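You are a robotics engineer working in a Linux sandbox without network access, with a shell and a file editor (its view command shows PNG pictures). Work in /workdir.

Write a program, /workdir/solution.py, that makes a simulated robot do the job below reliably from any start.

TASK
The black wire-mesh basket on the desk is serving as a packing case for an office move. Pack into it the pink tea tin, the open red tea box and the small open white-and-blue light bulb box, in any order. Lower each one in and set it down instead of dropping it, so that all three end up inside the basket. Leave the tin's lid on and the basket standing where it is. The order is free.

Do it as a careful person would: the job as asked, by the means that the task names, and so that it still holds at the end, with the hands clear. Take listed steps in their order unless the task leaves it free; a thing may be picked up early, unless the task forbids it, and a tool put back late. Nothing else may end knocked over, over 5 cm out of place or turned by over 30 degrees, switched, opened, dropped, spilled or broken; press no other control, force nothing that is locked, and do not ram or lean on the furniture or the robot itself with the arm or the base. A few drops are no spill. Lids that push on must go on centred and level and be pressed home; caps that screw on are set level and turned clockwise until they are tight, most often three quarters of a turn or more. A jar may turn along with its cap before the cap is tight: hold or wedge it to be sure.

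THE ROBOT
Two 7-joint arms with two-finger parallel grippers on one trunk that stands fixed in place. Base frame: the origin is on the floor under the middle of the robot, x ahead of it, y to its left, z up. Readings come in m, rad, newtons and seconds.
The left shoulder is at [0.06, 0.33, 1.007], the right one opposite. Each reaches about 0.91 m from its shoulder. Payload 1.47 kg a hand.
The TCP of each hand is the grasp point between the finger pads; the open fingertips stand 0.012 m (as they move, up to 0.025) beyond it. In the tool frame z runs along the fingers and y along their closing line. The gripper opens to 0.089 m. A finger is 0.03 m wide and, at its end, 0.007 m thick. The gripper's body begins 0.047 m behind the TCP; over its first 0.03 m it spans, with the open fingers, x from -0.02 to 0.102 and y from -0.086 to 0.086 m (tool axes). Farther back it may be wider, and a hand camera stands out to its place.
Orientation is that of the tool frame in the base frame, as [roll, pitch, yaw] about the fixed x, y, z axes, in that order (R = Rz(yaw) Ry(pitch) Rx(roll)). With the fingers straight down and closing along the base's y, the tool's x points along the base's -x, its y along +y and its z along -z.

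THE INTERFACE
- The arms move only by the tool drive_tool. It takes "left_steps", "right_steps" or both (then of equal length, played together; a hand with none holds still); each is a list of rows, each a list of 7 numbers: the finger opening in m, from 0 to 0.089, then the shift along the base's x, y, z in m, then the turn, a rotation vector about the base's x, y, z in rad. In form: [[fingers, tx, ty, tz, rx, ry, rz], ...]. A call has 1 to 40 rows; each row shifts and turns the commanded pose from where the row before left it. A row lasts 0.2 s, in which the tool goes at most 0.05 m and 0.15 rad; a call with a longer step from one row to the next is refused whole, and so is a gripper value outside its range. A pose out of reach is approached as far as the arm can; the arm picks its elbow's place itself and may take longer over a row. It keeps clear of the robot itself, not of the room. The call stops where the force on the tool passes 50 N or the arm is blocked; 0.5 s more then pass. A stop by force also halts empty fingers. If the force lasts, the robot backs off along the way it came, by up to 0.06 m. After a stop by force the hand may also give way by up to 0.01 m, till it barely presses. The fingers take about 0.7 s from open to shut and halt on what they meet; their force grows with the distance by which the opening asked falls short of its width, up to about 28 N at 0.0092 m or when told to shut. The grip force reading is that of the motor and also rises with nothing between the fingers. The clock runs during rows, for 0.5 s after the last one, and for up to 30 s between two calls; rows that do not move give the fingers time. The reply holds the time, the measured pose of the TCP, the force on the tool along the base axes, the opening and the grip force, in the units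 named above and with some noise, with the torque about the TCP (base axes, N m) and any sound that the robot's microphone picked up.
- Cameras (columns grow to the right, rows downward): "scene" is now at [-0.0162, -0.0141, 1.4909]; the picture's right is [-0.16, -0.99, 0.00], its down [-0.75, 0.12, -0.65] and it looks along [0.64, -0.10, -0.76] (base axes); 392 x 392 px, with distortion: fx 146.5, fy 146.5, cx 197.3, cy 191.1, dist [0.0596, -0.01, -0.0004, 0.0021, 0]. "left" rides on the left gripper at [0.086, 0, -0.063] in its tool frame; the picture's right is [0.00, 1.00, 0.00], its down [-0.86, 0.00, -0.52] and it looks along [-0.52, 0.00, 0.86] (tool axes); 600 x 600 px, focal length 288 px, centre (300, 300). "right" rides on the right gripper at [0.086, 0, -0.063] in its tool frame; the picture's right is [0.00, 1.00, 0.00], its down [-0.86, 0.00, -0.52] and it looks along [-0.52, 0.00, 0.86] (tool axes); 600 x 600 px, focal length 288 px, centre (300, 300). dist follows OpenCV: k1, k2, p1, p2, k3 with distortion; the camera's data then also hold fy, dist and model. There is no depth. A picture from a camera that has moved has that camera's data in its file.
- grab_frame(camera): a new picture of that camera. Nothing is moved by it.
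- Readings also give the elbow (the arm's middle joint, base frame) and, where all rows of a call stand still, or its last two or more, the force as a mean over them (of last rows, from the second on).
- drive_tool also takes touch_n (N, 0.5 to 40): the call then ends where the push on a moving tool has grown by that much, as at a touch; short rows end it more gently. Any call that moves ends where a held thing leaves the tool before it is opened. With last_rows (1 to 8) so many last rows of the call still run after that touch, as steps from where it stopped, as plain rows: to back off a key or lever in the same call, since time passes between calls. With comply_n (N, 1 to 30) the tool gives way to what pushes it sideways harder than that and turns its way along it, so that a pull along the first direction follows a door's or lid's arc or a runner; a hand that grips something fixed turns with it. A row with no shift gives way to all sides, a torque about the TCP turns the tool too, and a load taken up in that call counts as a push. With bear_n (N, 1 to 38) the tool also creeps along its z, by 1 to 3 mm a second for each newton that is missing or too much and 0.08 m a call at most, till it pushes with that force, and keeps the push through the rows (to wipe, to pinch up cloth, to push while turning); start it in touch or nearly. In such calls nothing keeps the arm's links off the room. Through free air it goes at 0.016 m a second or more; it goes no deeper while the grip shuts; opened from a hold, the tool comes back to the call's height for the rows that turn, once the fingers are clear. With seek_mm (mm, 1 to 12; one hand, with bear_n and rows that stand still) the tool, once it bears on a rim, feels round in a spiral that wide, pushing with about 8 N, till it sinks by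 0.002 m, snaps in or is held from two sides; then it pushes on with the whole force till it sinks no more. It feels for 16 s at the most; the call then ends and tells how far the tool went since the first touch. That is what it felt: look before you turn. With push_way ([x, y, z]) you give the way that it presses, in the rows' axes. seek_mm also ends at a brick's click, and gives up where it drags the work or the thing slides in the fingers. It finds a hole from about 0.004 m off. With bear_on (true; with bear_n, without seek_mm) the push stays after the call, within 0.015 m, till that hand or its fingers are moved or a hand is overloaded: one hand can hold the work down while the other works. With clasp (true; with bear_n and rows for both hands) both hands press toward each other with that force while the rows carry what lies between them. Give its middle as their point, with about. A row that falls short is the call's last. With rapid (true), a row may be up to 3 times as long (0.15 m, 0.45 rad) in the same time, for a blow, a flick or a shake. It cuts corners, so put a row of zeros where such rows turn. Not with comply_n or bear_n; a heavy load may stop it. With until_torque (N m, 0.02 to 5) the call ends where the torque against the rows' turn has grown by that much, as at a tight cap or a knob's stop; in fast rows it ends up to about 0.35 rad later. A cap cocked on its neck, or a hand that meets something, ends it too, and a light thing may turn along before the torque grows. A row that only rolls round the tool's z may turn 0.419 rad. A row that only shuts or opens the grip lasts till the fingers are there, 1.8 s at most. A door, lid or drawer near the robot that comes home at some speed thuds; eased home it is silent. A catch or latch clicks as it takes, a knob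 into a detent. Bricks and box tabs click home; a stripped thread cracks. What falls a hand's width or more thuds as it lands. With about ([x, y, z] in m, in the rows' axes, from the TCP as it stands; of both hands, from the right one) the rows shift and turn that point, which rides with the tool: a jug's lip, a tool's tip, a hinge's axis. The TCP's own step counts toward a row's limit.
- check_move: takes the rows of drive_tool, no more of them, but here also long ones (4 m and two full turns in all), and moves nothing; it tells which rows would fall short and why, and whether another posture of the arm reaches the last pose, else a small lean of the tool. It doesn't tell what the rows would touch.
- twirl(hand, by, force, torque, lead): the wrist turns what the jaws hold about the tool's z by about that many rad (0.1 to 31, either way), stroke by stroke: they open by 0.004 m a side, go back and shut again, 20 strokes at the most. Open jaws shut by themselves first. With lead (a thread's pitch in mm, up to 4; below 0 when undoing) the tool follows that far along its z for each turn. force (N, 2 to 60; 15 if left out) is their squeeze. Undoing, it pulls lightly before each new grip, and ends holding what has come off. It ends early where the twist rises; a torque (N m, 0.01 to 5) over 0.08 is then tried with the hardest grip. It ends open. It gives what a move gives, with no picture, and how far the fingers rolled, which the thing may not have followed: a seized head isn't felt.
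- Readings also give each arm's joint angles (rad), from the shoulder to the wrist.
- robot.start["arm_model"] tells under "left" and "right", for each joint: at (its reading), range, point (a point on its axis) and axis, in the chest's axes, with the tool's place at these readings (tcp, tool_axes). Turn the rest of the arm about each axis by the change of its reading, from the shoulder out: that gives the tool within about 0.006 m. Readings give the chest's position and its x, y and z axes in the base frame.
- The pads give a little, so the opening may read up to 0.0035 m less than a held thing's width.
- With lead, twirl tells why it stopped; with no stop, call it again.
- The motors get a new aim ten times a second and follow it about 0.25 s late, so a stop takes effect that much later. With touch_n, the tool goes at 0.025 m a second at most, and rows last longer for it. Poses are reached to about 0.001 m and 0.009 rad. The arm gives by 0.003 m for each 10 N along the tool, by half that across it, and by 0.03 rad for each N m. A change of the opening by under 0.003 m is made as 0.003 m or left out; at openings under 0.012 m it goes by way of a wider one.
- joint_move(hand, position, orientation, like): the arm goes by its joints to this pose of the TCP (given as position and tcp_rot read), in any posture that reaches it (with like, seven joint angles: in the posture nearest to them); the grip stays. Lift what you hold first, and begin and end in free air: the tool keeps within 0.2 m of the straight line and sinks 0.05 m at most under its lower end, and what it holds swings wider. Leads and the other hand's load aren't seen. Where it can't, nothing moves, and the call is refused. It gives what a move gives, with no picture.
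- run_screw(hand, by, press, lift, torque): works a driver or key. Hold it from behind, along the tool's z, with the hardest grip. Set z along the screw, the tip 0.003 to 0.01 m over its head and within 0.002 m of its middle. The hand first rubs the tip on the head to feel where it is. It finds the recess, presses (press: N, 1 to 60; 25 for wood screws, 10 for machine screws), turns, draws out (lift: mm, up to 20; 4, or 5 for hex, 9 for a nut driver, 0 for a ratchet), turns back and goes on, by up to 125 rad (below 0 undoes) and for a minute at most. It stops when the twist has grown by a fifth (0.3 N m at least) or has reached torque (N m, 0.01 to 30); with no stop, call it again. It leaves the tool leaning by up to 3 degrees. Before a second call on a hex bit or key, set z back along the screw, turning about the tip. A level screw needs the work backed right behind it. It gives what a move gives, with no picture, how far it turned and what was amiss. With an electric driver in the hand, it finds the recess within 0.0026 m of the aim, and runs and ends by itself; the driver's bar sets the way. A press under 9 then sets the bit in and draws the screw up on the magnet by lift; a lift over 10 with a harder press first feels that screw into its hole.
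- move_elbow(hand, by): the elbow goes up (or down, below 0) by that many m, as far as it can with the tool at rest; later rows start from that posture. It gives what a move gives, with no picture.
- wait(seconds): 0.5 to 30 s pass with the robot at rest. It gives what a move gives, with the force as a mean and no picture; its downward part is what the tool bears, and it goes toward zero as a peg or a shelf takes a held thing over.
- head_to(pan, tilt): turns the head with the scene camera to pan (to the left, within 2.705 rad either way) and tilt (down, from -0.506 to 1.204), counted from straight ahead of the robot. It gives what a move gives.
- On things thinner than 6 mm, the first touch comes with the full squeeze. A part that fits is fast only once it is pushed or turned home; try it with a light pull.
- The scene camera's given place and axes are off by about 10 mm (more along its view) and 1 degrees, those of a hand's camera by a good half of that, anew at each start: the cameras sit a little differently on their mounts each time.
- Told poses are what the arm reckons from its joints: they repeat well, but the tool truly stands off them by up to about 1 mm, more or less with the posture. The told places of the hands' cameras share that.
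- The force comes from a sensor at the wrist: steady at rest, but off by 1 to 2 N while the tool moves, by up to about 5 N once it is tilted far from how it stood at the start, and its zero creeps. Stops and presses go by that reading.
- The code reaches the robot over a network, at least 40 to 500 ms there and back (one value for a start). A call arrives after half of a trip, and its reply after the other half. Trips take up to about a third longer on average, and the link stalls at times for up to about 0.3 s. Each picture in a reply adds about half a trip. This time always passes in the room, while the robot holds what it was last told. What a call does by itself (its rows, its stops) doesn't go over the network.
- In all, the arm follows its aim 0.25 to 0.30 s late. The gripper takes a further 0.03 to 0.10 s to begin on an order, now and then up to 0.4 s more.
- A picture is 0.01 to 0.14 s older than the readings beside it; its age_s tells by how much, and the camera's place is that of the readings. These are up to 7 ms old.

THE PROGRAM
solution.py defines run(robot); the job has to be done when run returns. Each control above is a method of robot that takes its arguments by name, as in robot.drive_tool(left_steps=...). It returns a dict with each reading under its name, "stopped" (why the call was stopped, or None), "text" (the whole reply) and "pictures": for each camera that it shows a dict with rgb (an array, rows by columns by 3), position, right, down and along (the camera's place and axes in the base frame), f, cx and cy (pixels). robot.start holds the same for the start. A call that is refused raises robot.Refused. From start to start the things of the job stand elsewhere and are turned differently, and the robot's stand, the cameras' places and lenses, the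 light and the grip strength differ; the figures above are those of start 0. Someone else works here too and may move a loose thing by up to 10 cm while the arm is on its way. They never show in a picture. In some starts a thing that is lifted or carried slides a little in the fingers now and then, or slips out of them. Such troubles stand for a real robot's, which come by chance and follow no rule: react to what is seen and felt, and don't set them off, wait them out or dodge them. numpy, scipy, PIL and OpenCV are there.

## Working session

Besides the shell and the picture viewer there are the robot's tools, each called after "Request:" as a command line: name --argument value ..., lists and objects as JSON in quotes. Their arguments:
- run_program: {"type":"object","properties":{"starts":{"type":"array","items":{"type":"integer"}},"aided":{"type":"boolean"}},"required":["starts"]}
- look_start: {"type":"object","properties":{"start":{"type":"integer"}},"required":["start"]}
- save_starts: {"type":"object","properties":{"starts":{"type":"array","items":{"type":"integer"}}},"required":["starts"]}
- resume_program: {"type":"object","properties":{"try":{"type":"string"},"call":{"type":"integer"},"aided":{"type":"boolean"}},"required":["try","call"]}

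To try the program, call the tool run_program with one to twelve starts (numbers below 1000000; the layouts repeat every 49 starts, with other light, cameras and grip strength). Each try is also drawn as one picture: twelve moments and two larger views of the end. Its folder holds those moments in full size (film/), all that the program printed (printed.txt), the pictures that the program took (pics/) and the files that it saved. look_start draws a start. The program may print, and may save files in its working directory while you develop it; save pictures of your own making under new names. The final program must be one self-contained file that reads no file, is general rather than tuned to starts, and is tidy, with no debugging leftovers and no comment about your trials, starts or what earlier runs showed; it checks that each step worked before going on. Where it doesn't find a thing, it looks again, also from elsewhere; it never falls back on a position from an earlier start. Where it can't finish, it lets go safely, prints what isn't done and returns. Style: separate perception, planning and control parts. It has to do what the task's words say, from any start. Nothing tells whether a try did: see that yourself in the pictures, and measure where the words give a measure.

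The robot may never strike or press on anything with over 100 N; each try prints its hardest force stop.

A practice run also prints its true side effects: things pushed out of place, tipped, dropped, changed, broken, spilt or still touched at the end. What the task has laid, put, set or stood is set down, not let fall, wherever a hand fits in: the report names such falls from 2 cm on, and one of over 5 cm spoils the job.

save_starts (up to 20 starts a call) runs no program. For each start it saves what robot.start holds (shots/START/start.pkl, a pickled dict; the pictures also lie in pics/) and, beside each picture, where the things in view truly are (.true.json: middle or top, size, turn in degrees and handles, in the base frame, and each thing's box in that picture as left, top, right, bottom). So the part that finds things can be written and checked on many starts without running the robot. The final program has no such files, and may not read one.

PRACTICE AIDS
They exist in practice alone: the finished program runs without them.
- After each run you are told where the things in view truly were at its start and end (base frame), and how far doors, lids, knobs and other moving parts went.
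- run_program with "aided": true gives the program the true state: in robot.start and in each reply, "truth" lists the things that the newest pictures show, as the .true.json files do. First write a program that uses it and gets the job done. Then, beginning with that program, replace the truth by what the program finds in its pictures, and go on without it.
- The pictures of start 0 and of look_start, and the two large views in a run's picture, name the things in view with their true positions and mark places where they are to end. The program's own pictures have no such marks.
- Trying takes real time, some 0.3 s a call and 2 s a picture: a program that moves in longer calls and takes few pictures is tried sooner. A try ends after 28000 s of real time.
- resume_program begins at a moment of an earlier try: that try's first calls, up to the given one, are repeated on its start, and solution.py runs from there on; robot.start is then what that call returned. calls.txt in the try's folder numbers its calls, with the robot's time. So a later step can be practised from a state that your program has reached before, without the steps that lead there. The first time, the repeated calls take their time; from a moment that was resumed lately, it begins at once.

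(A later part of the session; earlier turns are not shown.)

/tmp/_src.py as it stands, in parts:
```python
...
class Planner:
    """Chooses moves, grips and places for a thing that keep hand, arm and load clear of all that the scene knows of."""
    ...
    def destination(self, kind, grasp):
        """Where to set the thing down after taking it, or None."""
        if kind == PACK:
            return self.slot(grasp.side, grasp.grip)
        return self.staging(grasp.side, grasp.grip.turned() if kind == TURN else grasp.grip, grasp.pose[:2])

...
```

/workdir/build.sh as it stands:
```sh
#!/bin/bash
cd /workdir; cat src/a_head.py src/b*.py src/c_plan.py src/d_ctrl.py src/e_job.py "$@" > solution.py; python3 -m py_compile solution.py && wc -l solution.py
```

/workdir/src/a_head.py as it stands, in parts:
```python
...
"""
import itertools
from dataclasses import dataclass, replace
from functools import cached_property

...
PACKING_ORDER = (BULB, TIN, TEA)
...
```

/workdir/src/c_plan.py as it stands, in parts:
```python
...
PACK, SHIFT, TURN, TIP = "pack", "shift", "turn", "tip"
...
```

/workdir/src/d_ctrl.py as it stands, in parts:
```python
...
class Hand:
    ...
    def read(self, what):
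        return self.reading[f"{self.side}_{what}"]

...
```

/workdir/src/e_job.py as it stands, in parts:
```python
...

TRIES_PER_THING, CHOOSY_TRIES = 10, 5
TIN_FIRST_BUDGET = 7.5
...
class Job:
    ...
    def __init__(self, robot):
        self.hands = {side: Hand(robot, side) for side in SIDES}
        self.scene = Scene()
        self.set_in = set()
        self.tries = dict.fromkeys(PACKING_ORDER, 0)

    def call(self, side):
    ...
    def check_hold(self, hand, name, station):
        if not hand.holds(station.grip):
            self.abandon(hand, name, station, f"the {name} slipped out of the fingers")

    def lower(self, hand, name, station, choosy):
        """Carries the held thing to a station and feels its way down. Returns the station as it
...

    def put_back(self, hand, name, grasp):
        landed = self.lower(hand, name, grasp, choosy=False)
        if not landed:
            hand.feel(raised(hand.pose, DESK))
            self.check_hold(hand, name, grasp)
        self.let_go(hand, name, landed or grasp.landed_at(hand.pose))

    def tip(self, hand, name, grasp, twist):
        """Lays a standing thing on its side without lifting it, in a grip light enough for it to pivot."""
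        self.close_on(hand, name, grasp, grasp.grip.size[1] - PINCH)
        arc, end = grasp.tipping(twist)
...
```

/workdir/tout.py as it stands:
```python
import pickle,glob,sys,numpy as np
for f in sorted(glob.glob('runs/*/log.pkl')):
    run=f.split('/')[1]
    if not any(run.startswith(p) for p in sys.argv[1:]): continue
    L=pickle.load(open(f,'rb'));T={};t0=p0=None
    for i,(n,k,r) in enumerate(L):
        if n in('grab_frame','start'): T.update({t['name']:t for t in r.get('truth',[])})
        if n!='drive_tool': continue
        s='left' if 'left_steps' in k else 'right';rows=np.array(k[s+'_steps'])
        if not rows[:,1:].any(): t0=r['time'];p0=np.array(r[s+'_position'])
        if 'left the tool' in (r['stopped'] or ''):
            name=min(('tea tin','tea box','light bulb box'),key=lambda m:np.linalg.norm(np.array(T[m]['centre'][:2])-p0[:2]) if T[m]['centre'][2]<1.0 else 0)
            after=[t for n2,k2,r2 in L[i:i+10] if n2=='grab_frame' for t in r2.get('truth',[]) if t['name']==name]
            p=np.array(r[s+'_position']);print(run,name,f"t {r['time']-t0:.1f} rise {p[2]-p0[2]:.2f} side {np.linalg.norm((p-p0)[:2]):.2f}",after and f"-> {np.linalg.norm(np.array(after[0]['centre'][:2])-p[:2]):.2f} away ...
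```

Request:
run_program --starts '[249,399,490,491,492,493,495,496,498,499,500,501]' --aided true

```text
start 249: the program ran to its end; ended at 278 s after 117 calls; force stops 0; side effects: none; picture: runs/027_start249/film.png
truly, at the start (base frame, m): tea tin middle [0.554, -0.411, 0.806], turned -165.0 degrees; waste paper basket middle [0.543, -0.193, 0.895], turned 167.0 degrees; tea box middle [0.486, -0.532, 0.789], turned -27.0 degrees; light bulb box middle [0.56, 0.211, 0.809], turned 68.0 degrees
truly, at the end (base frame, m): tea tin middle [0.545, -0.197, 0.99], turned -1.0 degrees; waste paper basket middle [0.543, -0.193, 0.895], turned 167.0 degrees; tea box middle [0.545, -0.194, 0.914], turned -1.0 degrees; light bulb box middle [0.545, -0.194, 0.813], turned -179.0 degrees
truly, parts that move: touchpad slides from 0 (shut) to 1 (open) mm: -0 at the start, -0 to -0 on the way, -0 at the end; space bar slides from 0 (shut) to 1 (open) mm: -0 at the start, -0 to -0 on the way, -0 at the end; menu key slides from 0 (shut) to 1 (open) mm: -0 at the start, -0 to -0 on the way, -0 at the end; alt key slides from 0 (shut) to 1 (open) mm: -0 at the start, -0 to -0 on the way, -0 at the end; function key slides from 0 (shut) to 1 (open) mm: -0 at the start, -0 to -0 on the way, -0 at the end; control key slides from 0 (shut) to 1 (open) mm: -0 at the start, -0 to -0 on the way, -0 at the end; letter z key slides from 0 (shut) to 1 (open) mm: -0 at the start, -0 to -0 on the way, -0 at the end; letter x key slides from 0 (shut) to 1 (open) mm: -0 at the start, -0 to -0 on the way, -0 at the end

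start 399: the program ran to its end; ended at 362 s after 166 calls; force stops 0; side effects: none; picture: runs/027_start399/film.png
truly, at the start (base frame, m): tea tin middle [0.644, -0.253, 0.806], turned -37.0 degrees; waste paper basket middle [0.597, 0.169, 0.895], turned 179.0 degrees; tea box middle [0.484, -0.371, 0.789], turned 14.0 degrees; light bulb box middle [0.496, 0.542, 0.809], turned -21.0 degrees
truly, at the end (base frame, m): tea tin middle [0.595, 0.172, 0.912], turned 6.0 degrees; waste paper basket middle [0.597, 0.169, 0.895], turned 179.0 degrees; tea box middle [0.595, 0.175, 0.988], turned -90.0 degrees; light bulb box middle [0.597, 0.172, 0.813], turned 0.0 degrees
truly, parts that move: camera view key slides from 0 (shut) to 1 (open) mm: -0 at the start, -0 to -0 on the way, -0 at the end; shutter button slides from 0 (shut) to 2 (open) mm: -0 at the start, -0 to -0 on the way, -0 at the end; camera card door turns from 0 (shut) to 110 (open) degrees: 0 at the start, 0 to 0 on the way, 0 at the end; camera thumb wheel turns from 0 (shut) to 360 (open) degrees: -0 at the start, -0 to -0 on the way, -0 at the end; camera erase key slides from 0 (shut) to 1 (open) mm: -0 at the start, -0 to -0 on the way, -0 at the end; top pedestal drawer slides from 0 (shut) to 455 (open) mm: 0 at the start, 0 to 0 on the way, 0 at the end; touchpad slides from 0 (shut) to 1 (open) mm: -0 at the start, -0 to -0 on the way, -0 at the end; control key slides from 0 (shut) to 1 (open) mm: -0 at the start, -0 to -0 on the way, -0 at the end
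Looking again: the light bulb box is not where it was.
Looking again: the tea tin slipped out of the fingers.
Looking again: the tea tin slipped out of the fingers.

start 490: the program ran to its end; ended at 257 s after 94 calls; force stops 0; side effects: none; picture: runs/027_start490/film.png
truly, at the start (base frame, m): tea tin middle [0.581, -0.492, 0.806], turned -144.0 degrees; waste paper basket middle [0.534, -0.084, 0.895], turned 32.0 degrees; tea box middle [0.425, -0.493, 0.789], turned -155.0 degrees; light bulb box middle [0.468, 0.305, 0.809], turned 107.0 degrees
truly, at the end (base frame, m): tea tin middle [0.544, -0.08, 0.912], turned -84.0 degrees; waste paper basket middle [0.534, -0.084, 0.895], turned 32.0 degrees; tea box middle [0.544, -0.082, 0.99], turned 117.0 degrees; light bulb box middle [0.544, -0.081, 0.813], turned -62.0 degrees
truly, parts that move: touchpad slides from 0 (shut) to 1 (open) mm: -0 at the start, -0 to -0 on the way, -0 at the end; main mouse button slides from 0 (shut) to 1 (open) mm: -0 at the start, -0 to -0 on the way, -0 at the end; scroll wheel turns from 0 (shut) to 360 (open) degrees: -0 at the start, -0 to -0 on the way, -0 at the end; menu mouse button slides from 0 (shut) to 1 (open) mm: -0 at the start, -0 to -0 on the way, -0 at the end; right arrow key slides from 0 (shut) to 1 (open) mm: -0 at the start, -0 to -0 on the way, -0 at the end; end key slides from 0 (shut) to 1 (open) mm: -0 at the start, -0 to -0 on the way, -0 at the end; second control key slides from 0 (shut) to 1 (open) mm: -0 at the start, -0 to -0 on the way, -0 at the end; second alt key slides from 0 (shut) to 1 (open) mm: -0 at the start, -0 to -0 on the way, -0 at the end

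start 491: the program ran to its end; ended at 347 s after 150 calls; force stops 0; side effects: none; picture: runs/027_start491/film.png
truly, at the start (base frame, m): tea tin middle [0.687, -0.078, 0.806], turned -39.0 degrees; waste paper basket middle [0.553, 0.233, 0.895], turned 122.0 degrees; tea box middle [0.542, -0.279, 0.789], turned 69.0 degrees; light bulb box middle [0.514, 0.538, 0.809], turned -66.0 degrees
truly, at the end (base frame, m): tea tin middle [0.552, 0.237, 0.909], turned -172.0 degrees; waste paper basket middle [0.553, 0.233, 0.895], turned 123.0 degrees; tea box middle [0.552, 0.24, 0.987], turned -92.0 degrees; light bulb box middle [0.554, 0.234, 0.813], turned 0.0 degrees
truly, parts that move: shutter button slides from 0 (shut) to 2 (open) mm: -0 at the start, -0 to -0 on the way, -0 at the end; camera view key slides from 0 (shut) to 1 (open) mm: -0 at the start, -0 to -0 on the way, -0 at the end; camera card door turns from 0 (shut) to 110 (open) degrees: 0 at the start, 0 to 0 on the way, 0 at the end; camera thumb wheel turns from 0 (shut) to 360 (open) degrees: -0 at the start, -0 to -0 on the way, -0 at the end; camera erase key slides from 0 (shut) to 1 (open) mm: -0 at the start, -0 to -0 on the way, -0 at the end; top pedestal drawer slides from 0 (shut) to 455 (open) mm: 0 at the start, 0 to 0 on the way, 0 at the end; control key slides from 0 (shut) to 1 (open) mm: -0 at the start, -0 to -0 on the way, -0 at the end; touchpad slides from 0 (shut) to 1 (open) mm: -0 at the start, -0 to -0 on the way, -0 at the end
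Looking again: the tea tin slipped out of the fingers.
Looking again: the tea box slipped out of the fingers.

start 492: the program ran to its end; ended at 273 s after 121 calls; force stops 0; side effects: none; picture: runs/027_start492/film.png
truly, at the start (base frame, m): tea tin middle [0.694, -0.38, 0.806], turned -117.0 degrees; waste paper basket middle [0.642, -0.129, 0.895], turned 82.0 degrees; tea box middle [0.553, -0.465, 0.789], turned -96.0 degrees; light bulb box middle [0.552, 0.118, 0.809], turned -41.0 degrees
truly, at the end (base frame, m): tea tin middle [0.64, -0.128, 0.909], turned -113.0 degrees; waste paper basket middle [0.642, -0.129, 0.895], turned 82.0 degrees; tea box middle [0.64, -0.127, 0.987], turned 180.0 degrees; light bulb box middle [0.64, -0.129, 0.813], turned -89.0 degrees
truly, parts that move: touchpad slides from 0 (shut) to 1 (open) mm: -0 at the start, -0 to -0 on the way, -0 at the end; main mouse button slides from 0 (shut) to 1 (open) mm: -0 at the start, -0 to -0 on the way, -0 at the end; menu mouse button slides from 0 (shut) to 1 (open) mm: -0 at the start, -0 to -0 on the way, -0 at the end; space bar slides from 0 (shut) to 1 (open) mm: -0 at the start, -0 to -0 on the way, -0 at the end; monitor screen turns from 0 (shut) to 20 (open) degrees: -0.1 at the start, -0.1 to -0.1 on the way, -0.1 at the end; scroll wheel turns from 0 (shut) to 360 (open) degrees: -0 at the start, -0 to -0 on the way, -0 at the end; night mode button slides from 0 (shut) to 1 (open) mm: -0 at the start, -0 to -0 on the way, -0 at the end; monitor power button slides from 0 (shut) to 1 (open) mm: -0 at the start, -0 to -0 on the way, -0 at the end
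Looking again: the tea tin slipped out of the fingers.
Looking again: the tea box is not where it was.

start 493: the program ran to its end; ended at 226 s after 94 calls; force stops 0; side effects: none; picture: runs/027_start493/film.png
truly, at the start (base frame, m): tea tin middle [0.6, -0.397, 0.806], turned -39.0 degrees; waste paper basket middle [0.571, 0.043, 0.895], turned -27.0 degrees; tea box middle [0.455, -0.318, 0.789], turned -17.0 degrees; light bulb box middle [0.484, 0.359, 0.809], turned 108.0 degrees
truly, at the end (base frame, m): tea tin middle [0.569, 0.044, 0.912], turned -89.0 degrees; waste paper basket middle [0.571, 0.043, 0.895], turned -27.0 degrees; tea box middle [0.569, 0.044, 0.99], turned 1.0 degrees; light bulb box middle [0.574, 0.043, 0.813], turned -180.0 degrees
truly, parts that move: camera card door turns from 0 (shut) to 110 (open) degrees: 0 at the start, 0 to 0 on the way, 0 at the end; shutter button slides from 0 (shut) to 2 (open) mm: -0 at the start, -0 to -0 on the way, -0 at the end; camera view key slides from 0 (shut) to 1 (open) mm: -0 at the start, -0 to -0 on the way, -0 at the end; camera thumb wheel turns from 0 (shut) to 360 (open) degrees: -0 at the start, -0 to -0 on the way, -0 at the end; touchpad slides from 0 (shut) to 1 (open) mm: -0 at the start, -0 to -0 on the way, -0 at the end; space bar slides from 0 (shut) to 1 (open) mm: -0 at the start, -0 to -0 on the way, -0 at the end; second alt key slides from 0 (shut) to 1 (open) mm: -0 at the start, -0 to -0 on the way, -0 at the end; second control key slides from 0 (shut) to 1 (open) mm: -0 at the start, -0 to -0 on the way, -0 at the end

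start 495: the program ran to its end; ended at 251 s after 94 calls; force stops 0; side effects: none; picture: runs/027_start495/film.png
truly, at the start (base frame, m): tea tin middle [0.615, -0.495, 0.806], turned 180.0 degrees; waste paper basket middle [0.57, 0.067, 0.895], turned 31.0 degrees; tea box middle [0.482, -0.354, 0.789], turned 119.0 degrees; light bulb box middle [0.54, 0.384, 0.809], turned -14.0 degrees
truly, at the end (base frame, m): tea tin middle [0.567, 0.069, 0.912], turned -92.0 degrees; waste paper basket middle [0.57, 0.067, 0.895], turned 31.0 degrees; tea box middle [0.567, 0.069, 0.99], turned 178.0 degrees; light bulb box middle [0.571, 0.071, 0.813], turned 0.0 degrees
truly, parts that move: camera card door turns from 0 (shut) to 110 (open) degrees: 0 at the start, 0 to 0 on the way, 0 at the end; touchpad slides from 0 (shut) to 1 (open) mm: -0 at the start, -0 to -0 on the way, -0 at the end; second alt key slides from 0 (shut) to 1 (open) mm: -0 at the start, -0 to -0 on the way, -0 at the end; left arrow key slides from 0 (shut) to 1 (open) mm: -0 at the start, -0 to -0 on the way, -0 at the end; space bar slides from 0 (shut) to 1 (open) mm: -0 at the start, -0 to -0 on the way, -0 at the end; second control key slides from 0 (shut) to 1 (open) mm: -0 at the start, -0 to -0 on the way, -0 at the end; down arrow key slides from 0 (shut) to 1 (open) mm: -0 at the start, -0 to -0 on the way, -0 at the end; home key slides from 0 (shut) to 1 (open) mm: -0 at the start, -0 to -0 on the way, -0 at the end

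start 496: the program ran to its end; ended at 590 s after 258 calls; force stops 0; side effects: none; picture: runs/027_start496/film.png
truly, at the start (base frame, m): tea tin middle [0.491, -0.24, 0.806], turned -41.0 degrees; waste paper basket middle [0.643, 0.191, 0.895], turned 86.0 degrees; tea box middle [0.61, -0.061, 0.789], turned 24.0 degrees; light bulb box middle [0.484, 0.41, 0.809], turned -25.0 degrees
truly, at the end (base frame, m): tea tin middle [0.637, 0.192, 0.912], turned -170.0 degrees; waste paper basket middle [0.643, 0.191, 0.895], turned 86.0 degrees; tea box middle [0.637, 0.195, 0.99], turned 1.0 degrees; light bulb box middle [0.641, 0.194, 0.813], turned 0.0 degrees
truly, parts that move: camera card door turns from 0 (shut) to 110 (open) degrees: 0 at the start, 0 to 0 on the way, 0 at the end; shutter button slides from 0 (shut) to 2 (open) mm: -0 at the start, -0 to -0 on the way, -0 at the end; camera view key slides from 0 (shut) to 1 (open) mm: -0 at the start, -0 to -0 on the way, -0 at the end; camera thumb wheel turns from 0 (shut) to 360 (open) degrees: -0 at the start, -0 to -0 on the way, -0 at the end; touchpad slides from 0 (shut) to 1 (open) mm: -0 at the start, -0 to -0 on the way, -0 at the end; control key slides from 0 (shut) to 1 (open) mm: -0 at the start, -0 to -0 on the way, -0 at the end; function key slides from 0 (shut) to 1 (open) mm: -0 at the start, -0 to -0 on the way, -0 at the end; menu key slides from 0 (shut) to 1 (open) mm: -0 at the start, -0 to -0 on the way, -0 at the end
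Looking again: the tea tin slipped out of the fingers.
Looking again: the tea box is not where it was.
Looking again: the tea box slipped out of the fingers.
Looking again: the tea box slipped out of the fingers.
Looking again: the tea box slipped out of the fingers.
Looking again: the tea box slipped out of the fingers.
Looking again: the tea box slipped out of the fingers.
Looking again: the tea box slipped out of the fingers.

start 498: the program ran to its end; ended at 335 s after 127 calls; force stops 0; side effects: none; picture: runs/027_start498/film.png
truly, at the start (base frame, m): tea tin middle [0.58, -0.305, 0.806], turned 49.0 degrees; waste paper basket middle [0.634, -0.075, 0.895], turned 82.0 degrees; tea box middle [0.533, -0.509, 0.789], turned 138.0 degrees; light bulb box middle [0.576, 0.253, 0.809], turned 5.0 degrees
truly, at the end (base frame, m): tea tin middle [0.635, -0.072, 0.912], turned -179.0 degrees; waste paper basket middle [0.634, -0.075, 0.895], turned 82.0 degrees; tea box middle [0.635, -0.072, 0.988], turned -178.0 degrees; light bulb box middle [0.635, -0.073, 0.813], turned 89.0 degrees
truly, parts that move: touchpad slides from 0 (shut) to 1 (open) mm: -0 at the start, -0 to -0 on the way, -0 at the end; function key slides from 0 (shut) to 1 (open) mm: -0 at the start, -0 to -0 on the way, -0 at the end; menu key slides from 0 (shut) to 1 (open) mm: -0 at the start, -0 to -0 on the way, -0 at the end; control key slides from 0 (shut) to 1 (open) mm: -0 at the start, -0 to -0 on the way, -0 at the end; alt key slides from 0 (shut) to 1 (open) mm: -0 at the start, -0 to -0 on the way, -0 at the end; space bar slides from 0 (shut) to 1 (open) mm: -0 at the start, -0 to -0 on the way, -0 at the end; letter x key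 slides from 0 (shut) to 1 (open) mm: -0 at the start, -0 to -0 on the way, -0 at the end; letter z key slides from 0 (shut) to 1 (open) mm: -0 at the start, -0 to -0 on the way, -0 at the end
Looking again: the light bulb box is not where it was.

start 499: the program ran to its end; ended at 271 s after 105 calls; force stops 0; side effects: none; picture: runs/027_start499/film.png
truly, at the start (base frame, m): tea tin middle [0.662, -0.269, 0.806], turned -103.0 degrees; waste paper basket middle [0.537, 0.032, 0.895], turned 89.0 degrees; tea box middle [0.488, -0.38, 0.789], turned 50.0 degrees; light bulb box middle [0.554, 0.413, 0.809], turned -27.0 degrees
truly, at the end (base frame, m): tea tin middle [0.536, 0.026, 0.909], turned 157.0 degrees; waste paper basket middle [0.537, 0.032, 0.895], turned 89.0 degrees; tea box middle [0.538, 0.024, 0.987], turned 87.0 degrees; light bulb box middle [0.538, 0.033, 0.813], turned 0.0 degrees
truly, parts that move: camera card door turns from 0 (shut) to 110 (open) degrees: 0 at the start, 0 to 0 on the way, 0 at the end; camera thumb wheel turns from 0 (shut) to 360 (open) degrees: -0 at the start, -0 to -0 on the way, -0 at the end; shutter button slides from 0 (shut) to 2 (open) mm: -0 at the start, -0 to -0 on the way, -0 at the end; camera view key slides from 0 (shut) to 1 (open) mm: -0 at the start, -0 to -0 on the way, -0 at the end; top pedestal drawer slides from 0 (shut) to 455 (open) mm: 0 at the start, 0 to 0 on the way, 0 at the end; touchpad slides from 0 (shut) to 1 (open) mm: -0 at the start, -0 to -0 on the way, -0 at the end; left arrow key slides from 0 (shut) to 1 (open) mm: -0 at the start, -0 to -0 on the way, -0 at the end; down arrow key slides from 0 (shut) to 1 (open) mm: -0 at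 the start, -0 to -0 on the way, -0 at the end
Looking again: the light bulb box is not where it was.

start 500: the program ran to its end; ended at 335 s after 128 calls; force stops 0; side effects: none; picture: runs/027_start500/film.png
truly, at the start (base frame, m): tea tin middle [0.689, -0.203, 0.806], turned -45.0 degrees; waste paper basket middle [0.688, 0.162, 0.895], turned 1.0 degrees; tea box middle [0.517, -0.193, 0.789], turned 88.0 degrees; light bulb box middle [0.477, 0.234, 0.809], turned 77.0 degrees
truly, at the end (base frame, m): tea tin middle [0.687, 0.163, 0.912], turned -149.0 degrees; waste paper basket middle [0.688, 0.162, 0.895], turned 1.0 degrees; tea box middle [0.688, 0.164, 0.99], turned 121.0 degrees; light bulb box middle [0.687, 0.167, 0.813], turned 120.0 degrees
truly, parts that move: touchpad slides from 0 (shut) to 1 (open) mm: -0 at the start, -0 to -0 on the way, -0 at the end; control key slides from 0 (shut) to 1 (open) mm: -0 at the start, -0 to -0 on the way, -0 at the end; function key slides from 0 (shut) to 1 (open) mm: -0 at the start, -0 to -0 on the way, -0 at the end; menu key slides from 0 (shut) to 1 (open) mm: -0 at the start, -0 to -0 on the way, -0 at the end; alt key slides from 0 (shut) to 1 (open) mm: -0 at the start, -0 to -0 on the way, -0 at the end; shift key slides from 0 (shut) to 1 (open) mm: -0 at the start, -0 to -0 on the way, -0 at the end; letter z key slides from 0 (shut) to 1 (open) mm: -0 at the start, -0 to -0 on the way, -0 at the end; letter x key slides from 0 (shut) to 1 (open) mm: -0 at the start, -0 to -0 on the way, -0 at the end
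Looking again: the tea box is not where it was.

start 501: the program ran to its end; ended at 304 s after 130 calls; force stops 0; side effects: none; picture: runs/027_start501/film.png
truly, at the start (base frame, m): tea tin middle [0.629, -0.455, 0.806], turned -49.0 degrees; waste paper basket middle [0.598, -0.136, 0.895], turned 63.0 degrees; tea box middle [0.553, -0.584, 0.789], turned 18.0 degrees; light bulb box middle [0.502, 0.219, 0.809], turned -163.0 degrees
truly, at the end (base frame, m): tea tin middle [0.597, -0.137, 0.909], turned 14.0 degrees; waste paper basket middle [0.598, -0.136, 0.895], turned 63.0 degrees; tea box middle [0.599, -0.136, 0.987], turned 1.0 degrees; light bulb box middle [0.599, -0.138, 0.813], turned -90.0 degrees
truly, parts that move: touchpad slides from 0 (shut) to 1 (open) mm: -0 at the start, -0 to -0 on the way, -0 at the end; right arrow key slides from 0 (shut) to 1 (open) mm: -0 at the start, -0 to -0 on the way, -0 at the end; down arrow key slides from 0 (shut) to 1 (open) mm: -0 at the start, -0 to -0 on the way, -0 at the end; left arrow key slides from 0 (shut) to 1 (open) mm: -0 at the start, -0 to -0 on the way, -0 at the end; end key slides from 0 (shut) to 1 (open) mm: -0 at the start, -0 to -0 on the way, -0 at the end; up arrow key slides from 0 (shut) to 1 (open) mm: -0 at the start, -0 to -0 on the way, -0 at the end; second control key slides from 0 (shut) to 1 (open) mm: -0 at the start, -0 to -0 on the way, -0 at the end; home key slides from 0 (shut) to 1 (open) mm: -0 at the start, -0 to -0 on the way, -0 at the end
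Looking again: the tea box slipped out of the fingers.
```

```bash
cd /workdir && grep -h UNWIND runs/027_*/dev.txt; python3 tout.py 027; grep -v "cand\|locate\|glimpses" runs/027_start496/dev.txt | cut -c1-210 | sed -n 28,130p
```

```text
 112.6 #39 UNWIND left [-2.37  0.98  2.66  1.9  -0.57  1.94  0.49] -> [-0.6  -0.69  0.    1.95  0.06  1.69 -0.28]
 120.5 #42 UNWIND right [-1.7  -0.72  1.8   0.84  0.56  1.73  1.18] -> [ 0.88  0.45 -0.03  0.86 -0.25  1.67  1.51]
 535.6 #233 UNWIND right [ 1.45 -0.07 -0.91  1.69 -0.08  0.94  0.05] -> [ 0.58 -0.04 -0.07  1.7  -0.01  0.93  0.  ]
027_start399 tea tin t 1.8 rise 0.14 side 0.00 -> 0.04 away tilt 88 z 0.789
027_start399 tea tin t 1.8 rise 0.11 side 0.02 -> 0.01 away tilt 88 z 0.789
027_start491 tea tin t 2.2 rise 0.18 side 0.00 -> 0.07 away tilt 88 z 0.789
027_start491 tea box t 7.2 rise 0.40 side 0.19 -> 0.01 away tilt 0 z 0.789
027_start492 tea tin t 2.1 rise 0.19 side 0.00 -> 0.08 away tilt 88 z 0.789
027_start496 tea tin t 1.9 rise 0.12 side 0.00 -> 0.02 away tilt 88 z 0.789
027_start496 tea box t 3.2 rise 0.35 side 0.00 -> 0.13 away tilt 90 z 0.783
027_start496 tea box t 2.1 rise 0.17 side 0.00 -> 0.02 away tilt 0 z 0.789
027_start496 tea box t 9.9 rise 0.34 side 0.27 -> 0.00 away tilt 0 z 0.789
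027_start496 tea box t 3.0 rise 0.30 side 0.03 -> 0.00 away tilt 0 z 0.789
027_start496 tea box t 2.3 rise 0.20 side 0.00 -> 0.00 away tilt 0 z 0.789
027_start496 tea box t 2.9 rise 0.28 side 0.00 -> 0.00 away tilt 0 z 0.789
027_start501 tea box t 2.7 rise 0.28 side 0.00 -> 0.00 away tilt 0 z 0.789
 173.3 #74 refit [tea tin] -> True Box(0.581,-0.303,142,h0.082,b0.750) err[-1. -0.] tilt88 z0.789
 178.0 #76 refit [tea tin] -> True Box(0.583,-0.304,141,h0.082,b0.750) err[ 1. -1.] tilt88 z0.789
 184.4 #79 close_on [right@[ 0.583 -0.304  0.801] gap0.0736,tea tin,right[ 0.583 -0.304  0.8   -0.68   0.   ] d0.0320 a0.000 cost0.0,0.0] -> None 
 212.2 #84 lower [right@[0.48  0.04  0.804] gap0.0736,tea tin,right[ 0.48   0.04   0.8   -1.741  0.   ] d0.0320 a0.000 cost1.7,True] -> right[ 0.48   0.04   0.804 -1.741  0.   ] d0.0282 a0.000 cost1.7 
 219.6 #90 refit [tea tin,0.03] -> True Box(0.480,0.041,-100,h0.082,b0.750) err[-1. -1.] tilt88 z0.789
 219.6 #90 next_move [] -> [tea tin,pack tw0.00 c1.4 left[ 0.48   0.041  0.8   -1.741  0.   ] d0.0320 a0.000 cost1.2] 
 231.9 #94 refit [tea tin] -> True Box(0.482,0.040,-99,h0.082,b0.750) err[ 1. -2.] tilt88 z0.789
 236.7 #96 refit [tea tin] -> True Box(0.481,0.040,-100,h0.082,b0.750) err[ 0. -2.] tilt88 z0.789
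 243.3 #99 close_on [left@[0.481 0.04  0.8  ] gap0.0736,tea tin,left[ 0.481  0.04   0.8   -1.738  0.   ] d0.0320 a0.000 cost1.2,0.0] -> None 
 250.4 #102 follow_basket [0.11] -> False [0.642 0.191]
 265.7 #105 lower [left@[0.638 0.193 0.924] gap0.0736,tea tin,left[ 0.638  0.193  0.923 -0.     0.   ] d0.0320 a0.000 cost0.2,True] -> left[ 0.638  0.193  0.924 -0.     0.   ] d0.0308 a0.000 cost0.2 
 272.5 #111 refit [tea tin,0.03] -> True Box(0.637,0.193,0,h0.082,b0.873) err[0. 1.] tilt90 z0.912
 272.5 #111 next_move [] -> [tea box,pack tw0.00 c1.1 left[ 0.608 -0.064  0.796  0.434  0.25 ] d0.0320 a0.000 cost0.7] 
 277.7 #114 refit [tea box] -> True Box(0.609,-0.062,25,h0.078,b0.750) err[-1. -1.] tilt0 z0.789
 282.2 #116 refit [tea box] -> False Box(0.609,-0.062,25,h0.078,b0.750) err[-41.  39.] tilt0 z0.789
 286.3 #117 SETBACK the tea box is not where it was [ 0.609 -0.062]
 298.0 #124 follow_basket [0.2] -> False [0.642 0.191]
 298.0 #124 refit [tea box] -> False Box(0.609,-0.062,25,h0.078,b0.750) err[-41.  39.] tilt0 z0.789
 298.0 #124 seek [tea box,[[0.359,0.859],[-0.312,0.188]],0.7] -> None Box(0.646,-0.102,26,h0.078,b0.750) err[-4. -1.] tilt0 z0.789
 298.0 #124 next_move [] -> [tea box,pack tw0.00 c1.4 left[ 0.646 -0.102  0.796  0.457  0.25 ] d0.0320 a0.000 cost1.0] 
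 310.3 #128 refit [tea box] -> True Box(0.648,-0.100,26,h0.078,b0.750) err[-2.  1.] tilt0 z0.789
 314.8 #130 refit [tea box] -> True Box(0.652,-0.100,27,h0.078,b0.750) err[2. 1.] tilt0 z0.789
 321.2 #133 close_on [left@[ 0.652 -0.1    0.797] gap0.0644,tea box,left[ 0.652 -0.1    0.796  0.463  0.25 ] d0.0320 a0.000 cost1.0,0.0] -> None 
 324.4 #134 STOP stopped in row 12 (left hand): the held thing left the tool; the commanded pose is now the measured one
 324.4 #134 heard: thud
 326.4 #135 SETBACK the tea box slipped out of the fingers [ 0.651 -0.1    1.142]
 338.2 #142 follow_basket [0.2] -> False [0.642 0.191]
 338.2 #142 seek [tea box,[[0.401,0.86],[-0.35,0.15]],0.7] -> None Box(0.715,-0.215,17,h0.066,b0.750) err[-1. -3.] tilt90 z0.783
 338.2 #142 next_move [] -> [tea box,shift tw0.00 c2.8 right[ 0.715 -0.215  0.784  0.289  0.   ] d0.0320 a0.000 cost0.3] 
 346.8 #145 refit [tea box] -> True Box(0.715,-0.214,18,h0.066,b0.750) err[-1. -2.] tilt90 z0.783
 351.1 #147 refit [tea box] -> True Box(0.715,-0.214,18,h0.066,b0.750) err[-1. -2.] tilt90 z0.783
 358.0 #150 close_on [right@[ 0.715 -0.214  0.786] gap0.0741,tea box,right[ 0.715 -0.214  0.784  0.311  0.   ] d0.0320 a0.000 cost0.3,0.0] -> None 
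 360.1 #151 STOP stopped in row 7 (right hand): the held thing left the tool; the commanded pose is now the measured one
 364.9 #153 SETBACK the tea box slipped out of the fingers [ 0.714 -0.214  1.191]
 372.9 #159 follow_basket [0.2] -> False [0.642 0.191]
 372.9 #159 seek [tea box,[[0.464,0.86],[-0.464,0.036]],0.7] -> None Box(0.716,-0.236,17,h0.078,b0.750) err[-4.  1.] tilt0 z0.789
 372.9 #159 next_move [] -> [tea box,shift tw0.00 c2.6 right[ 0.716 -0.236  0.796  0.3    0.   ] d0.0320 a0.000 cost0.5] 
 380.6 #162 refit [tea box] -> True Box(0.717,-0.236,16,h0.078,b0.750) err[-3.  1.] tilt0 z0.789
 384.8 #164 refit [tea box] -> True Box(0.718,-0.240,16,h0.078,b0.750) err[-2. -3.] tilt0 z0.789
 391.1 #167 close_on [right@[ 0.718 -0.239  0.796] gap0.0644,tea box,right[ 0.718 -0.24   0.796  0.28   0.   ] d0.0320 a0.000 cost0.5,0.0] -> None 
 401.0 #170 STOP stopped in row 12 (right hand): the held thing left the tool; the commanded pose is now the measured one
 401.0 #170 heard: thud
 404.1 #172 SETBACK the tea box slipped out of the fingers [ 0.518 -0.06   1.19 ]
 410.9 #178 follow_basket [0.2] -> False [0.642 0.191]
 410.9 #178 seek [tea box,[[0.34,0.768],[-0.31,0.19]],0.7] -> None Box(0.519,-0.061,141,h0.078,b0.750) err[-2. -0.] tilt0 z0.789
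 410.9 #178 next_move [] -> [tea box,pack tw0.00 c0.1 left[ 0.519 -0.061  0.796 -0.684  0.   ] d0.0320 a0.000 cost0.1] 
 422.7 #182 refit [tea box] -> True Box(0.523,-0.058,139,h0.078,b0.750) err[2. 3.] tilt0 z0.789
 427.2 #184 refit [tea box] -> True Box(0.520,-0.061,141,h0.078,b0.750) err[-1. -0.] tilt0 z0.789
 433.7 #187 close_on [left@[ 0.52  -0.061  0.797] gap0.0644,tea box,left[ 0.52  -0.061  0.796 -0.682  0.   ] d0.0320 a0.000 cost0.1,0.0] -> None 
 436.7 #188 STOP stopped in row 11 (left hand): the held thing left the tool; the commanded pose is now the measured one
 436.7 #188 heard: thud
 440.0 #190 SETBACK the tea box slipped out of the fingers [ 0.548 -0.061  1.189]
 452.2 #197 follow_basket [0.2] -> False [0.642 0.191]
 452.2 #197 seek [tea box,[[0.34,0.798],[-0.311,0.189]],0.7] -> None Box(0.546,-0.060,141,h0.078,b0.750) err[-1.  0.] tilt0 z0.789
 452.2 #197 next_move [] -> [tea box,pack tw0.00 c0.2 left[ 0.546 -0.06   0.796 -0.682  0.   ] d0.0320 a0.000 cost0.2] 
 464.0 #201 refit [tea box] -> True Box(0.547,-0.060,142,h0.078,b0.750) err[-0. -0.] tilt0 z0.789
 468.4 #203 refit [tea box] -> True Box(0.546,-0.061,141,h0.078,b0.750) err[-1. -1.] tilt0 z0.789
 474.5 #206 close_on [left@[ 0.547 -0.061  0.796] gap0.0644,tea box,left[ 0.546 -0.061  0.796 -0.676  0.   ] d0.0320 a0.000 cost0.2,0.0] -> None 
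 476.8 #207 STOP stopped in row 8 (left hand): the held thing left the tool; the commanded pose is now the measured one
 476.8 #207 heard: thud
 481.3 #209 SETBACK the tea box slipped out of the fingers [ 0.545 -0.061  1.187]
 492.8 #216 follow_basket [0.2] -> False [0.642 0.191]
 492.8 #216 seek [tea box,[[0.34,0.795],[-0.311,0.189]],0.7] -> None Box(0.544,-0.060,142,h0.078,b0.750) err[-1. -1.] tilt0 z0.789
 492.8 #216 next_move [] -> [tea box,pack tw0.00 c0.1 left[ 0.544 -0.06   0.796 -0.67   0.   ] d0.0320 a0.000 cost0.1] 
 505.6 #220 refit [tea box] -> True Box(0.545,-0.059,142,h0.078,b0.750) err[ 0. -0.] tilt0 z0.789
 510.0 #222 refit [tea box] -> True Box(0.544,-0.060,142,h0.078,b0.750) err[-1. -1.] tilt0 z0.789
 516.8 #225 close_on [left@[ 0.544 -0.06   0.796] gap0.0644,tea box,left[ 0.544 -0.06   0.796 -0.667  0.   ] d0.0320 a0.000 cost0.1,0.0] -> None 
 519.7 #226 STOP stopped in row 10 (left hand): the held thing left the tool; the commanded pose is now the measured one
 519.7 #226 heard: thud
 523.9 #228 SETBACK the tea box slipped out of the fingers [ 0.544 -0.059  1.191]
 535.6 #233 UNWIND right [ 1.45 -0.07 -0.91  1.69 -0.08  0.94  0.05] -> [ 0.58 -0.04 -0.07  1.7  -0.01  0.93  0.  ]
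 538.8 #237 follow_basket [0.2] -> False [0.642 0.191]
 538.8 #237 seek [tea box,[[0.34,0.794],[-0.309,0.191]],0.7] -> None Box(0.546,-0.059,142,h0.078,b0.750) err[0. 0.] tilt0 z0.789
 538.8 #237 next_move [] -> [tea box,pack tw0.00 c0.2 left[ 0.546 -0.059  0.796 -0.67   0.   ] d0.0320 a0.000 cost0.2] 
 551.0 #241 refit [tea box] -> True Box(0.546,-0.060,142,h0.078,b0.750) err[-0. -1.] tilt0 z0.789
 555.2 #243 refit [tea box] -> True Box(0.546,-0.060,142,h0.078,b0.750) err[-0. -1.] tilt0 z0.789
 561.5 #246 close_on [left@[ 0.546 -0.061  0.797] gap0.064,tea box,left[ 0.546 -0.06   0.796 -0.659  0.   ] d0.0320 a0.000 cost0.2,0.0] -> None 
 568.2 #249 follow_basket [0.11] -> False [0.642 0.191]
 580.4 #251 lower [left@[0.638 0.194 0.999] gap0.064,tea box,left[0.638 0.193 1.001 0.007 0.   ] d0.0320 a0.000 cost0.0,False] -> left[0.638 0.194 0.999 0.007 0.   ] d0.0342 a0.000 cost0.0 
 586.6 #257 refit [tea box,0.03] -> True Box(0.634,0.194,3,h0.078,b0.955) err[-3. -1.] tilt2 z0.99
 586.6 #257 next_move [] -> None 
```

```bash
cd /workdir && python3 - <<'E'
def sub(f,a,b):
    s=open(f).read(); assert s.count(a)==1,(f,a,s.count(a)); open(f,'w').write(s.replace(a,b))
sub('src/e_job.py','TRIES_PER_THING, CHOOSY_TRIES = 10, 5','TRIES_PER_THING, CHOOSY_ROUNDS = 20, 2')
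sub('src/e_job.py','''        self.tries = dict.fromkeys(PACKING_ORDER, 0)
''','''        self.tries, self.put_backs = Counter(), Counter()
''')
sub('src/e_job.py','''        self.check_hold(hand, name, grasp)
        for _ in range(3):
            station = Planner(self.scene, name).destination(kind, grasp)
            landed = station and self.lower(hand, name, station, kind != PACK or self.tries[name] <= CHOOSY_TRIES)
''','''        self.check_hold(hand, name, grasp)
        choosy = kind != PACK or self.put_backs[name] < CHOOSY_ROUNDS
        for _ in range(3):
            station = Planner(self.scene, name).destination(kind, grasp)
            landed = station and self.lower(hand, name, station, choosy)
''')
sub('src/e_job.py','''    def put_back(self, hand, name, grasp):
''','''    def put_back(self, hand, name, grasp):
        self.put_backs[name] += 1
''')
sub('src/a_head.py','''import itertools
''','''import itertools
from collections import Counter
''')
E
./build.sh src/dev.py; cat tslip.py
```

```text
1594 solution.py
import glob,re,sys
for f in sorted(glob.glob('/workdir/runs/*/dev.txt')):
    run=f.split('/')[-2]
    if not any(run.startswith(p) for p in sys.argv[1:]): continue
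    out=[]
    for l in open(f):
        m=re.search(r'lower \[.*gap([\d.]+),([a-z ]+),.*? d([\d.]+) a.*\] -> (None|.* d(-?[\d.e-]+) a)',l)
        if m: out.append(f"{m[2].split()[-1 if 'tin' in m[2] else -2]}{'L' if 'tin' in m[2] and float(m[1])<0.078 else ''}:"+('none' if m[4]=='None' else f"{(float(m[3])-float(m[5]))*1000:.0f}"))
        m=re.search(r'SETBACK the (.*) slipped',l)
        if m: out.append(m[1].split()[-1 if 'tin' in m[1] else -2]+':OUT')
        if 'heard: pop' in l: out.append('POP')
    print(run,' '.join(out))
```

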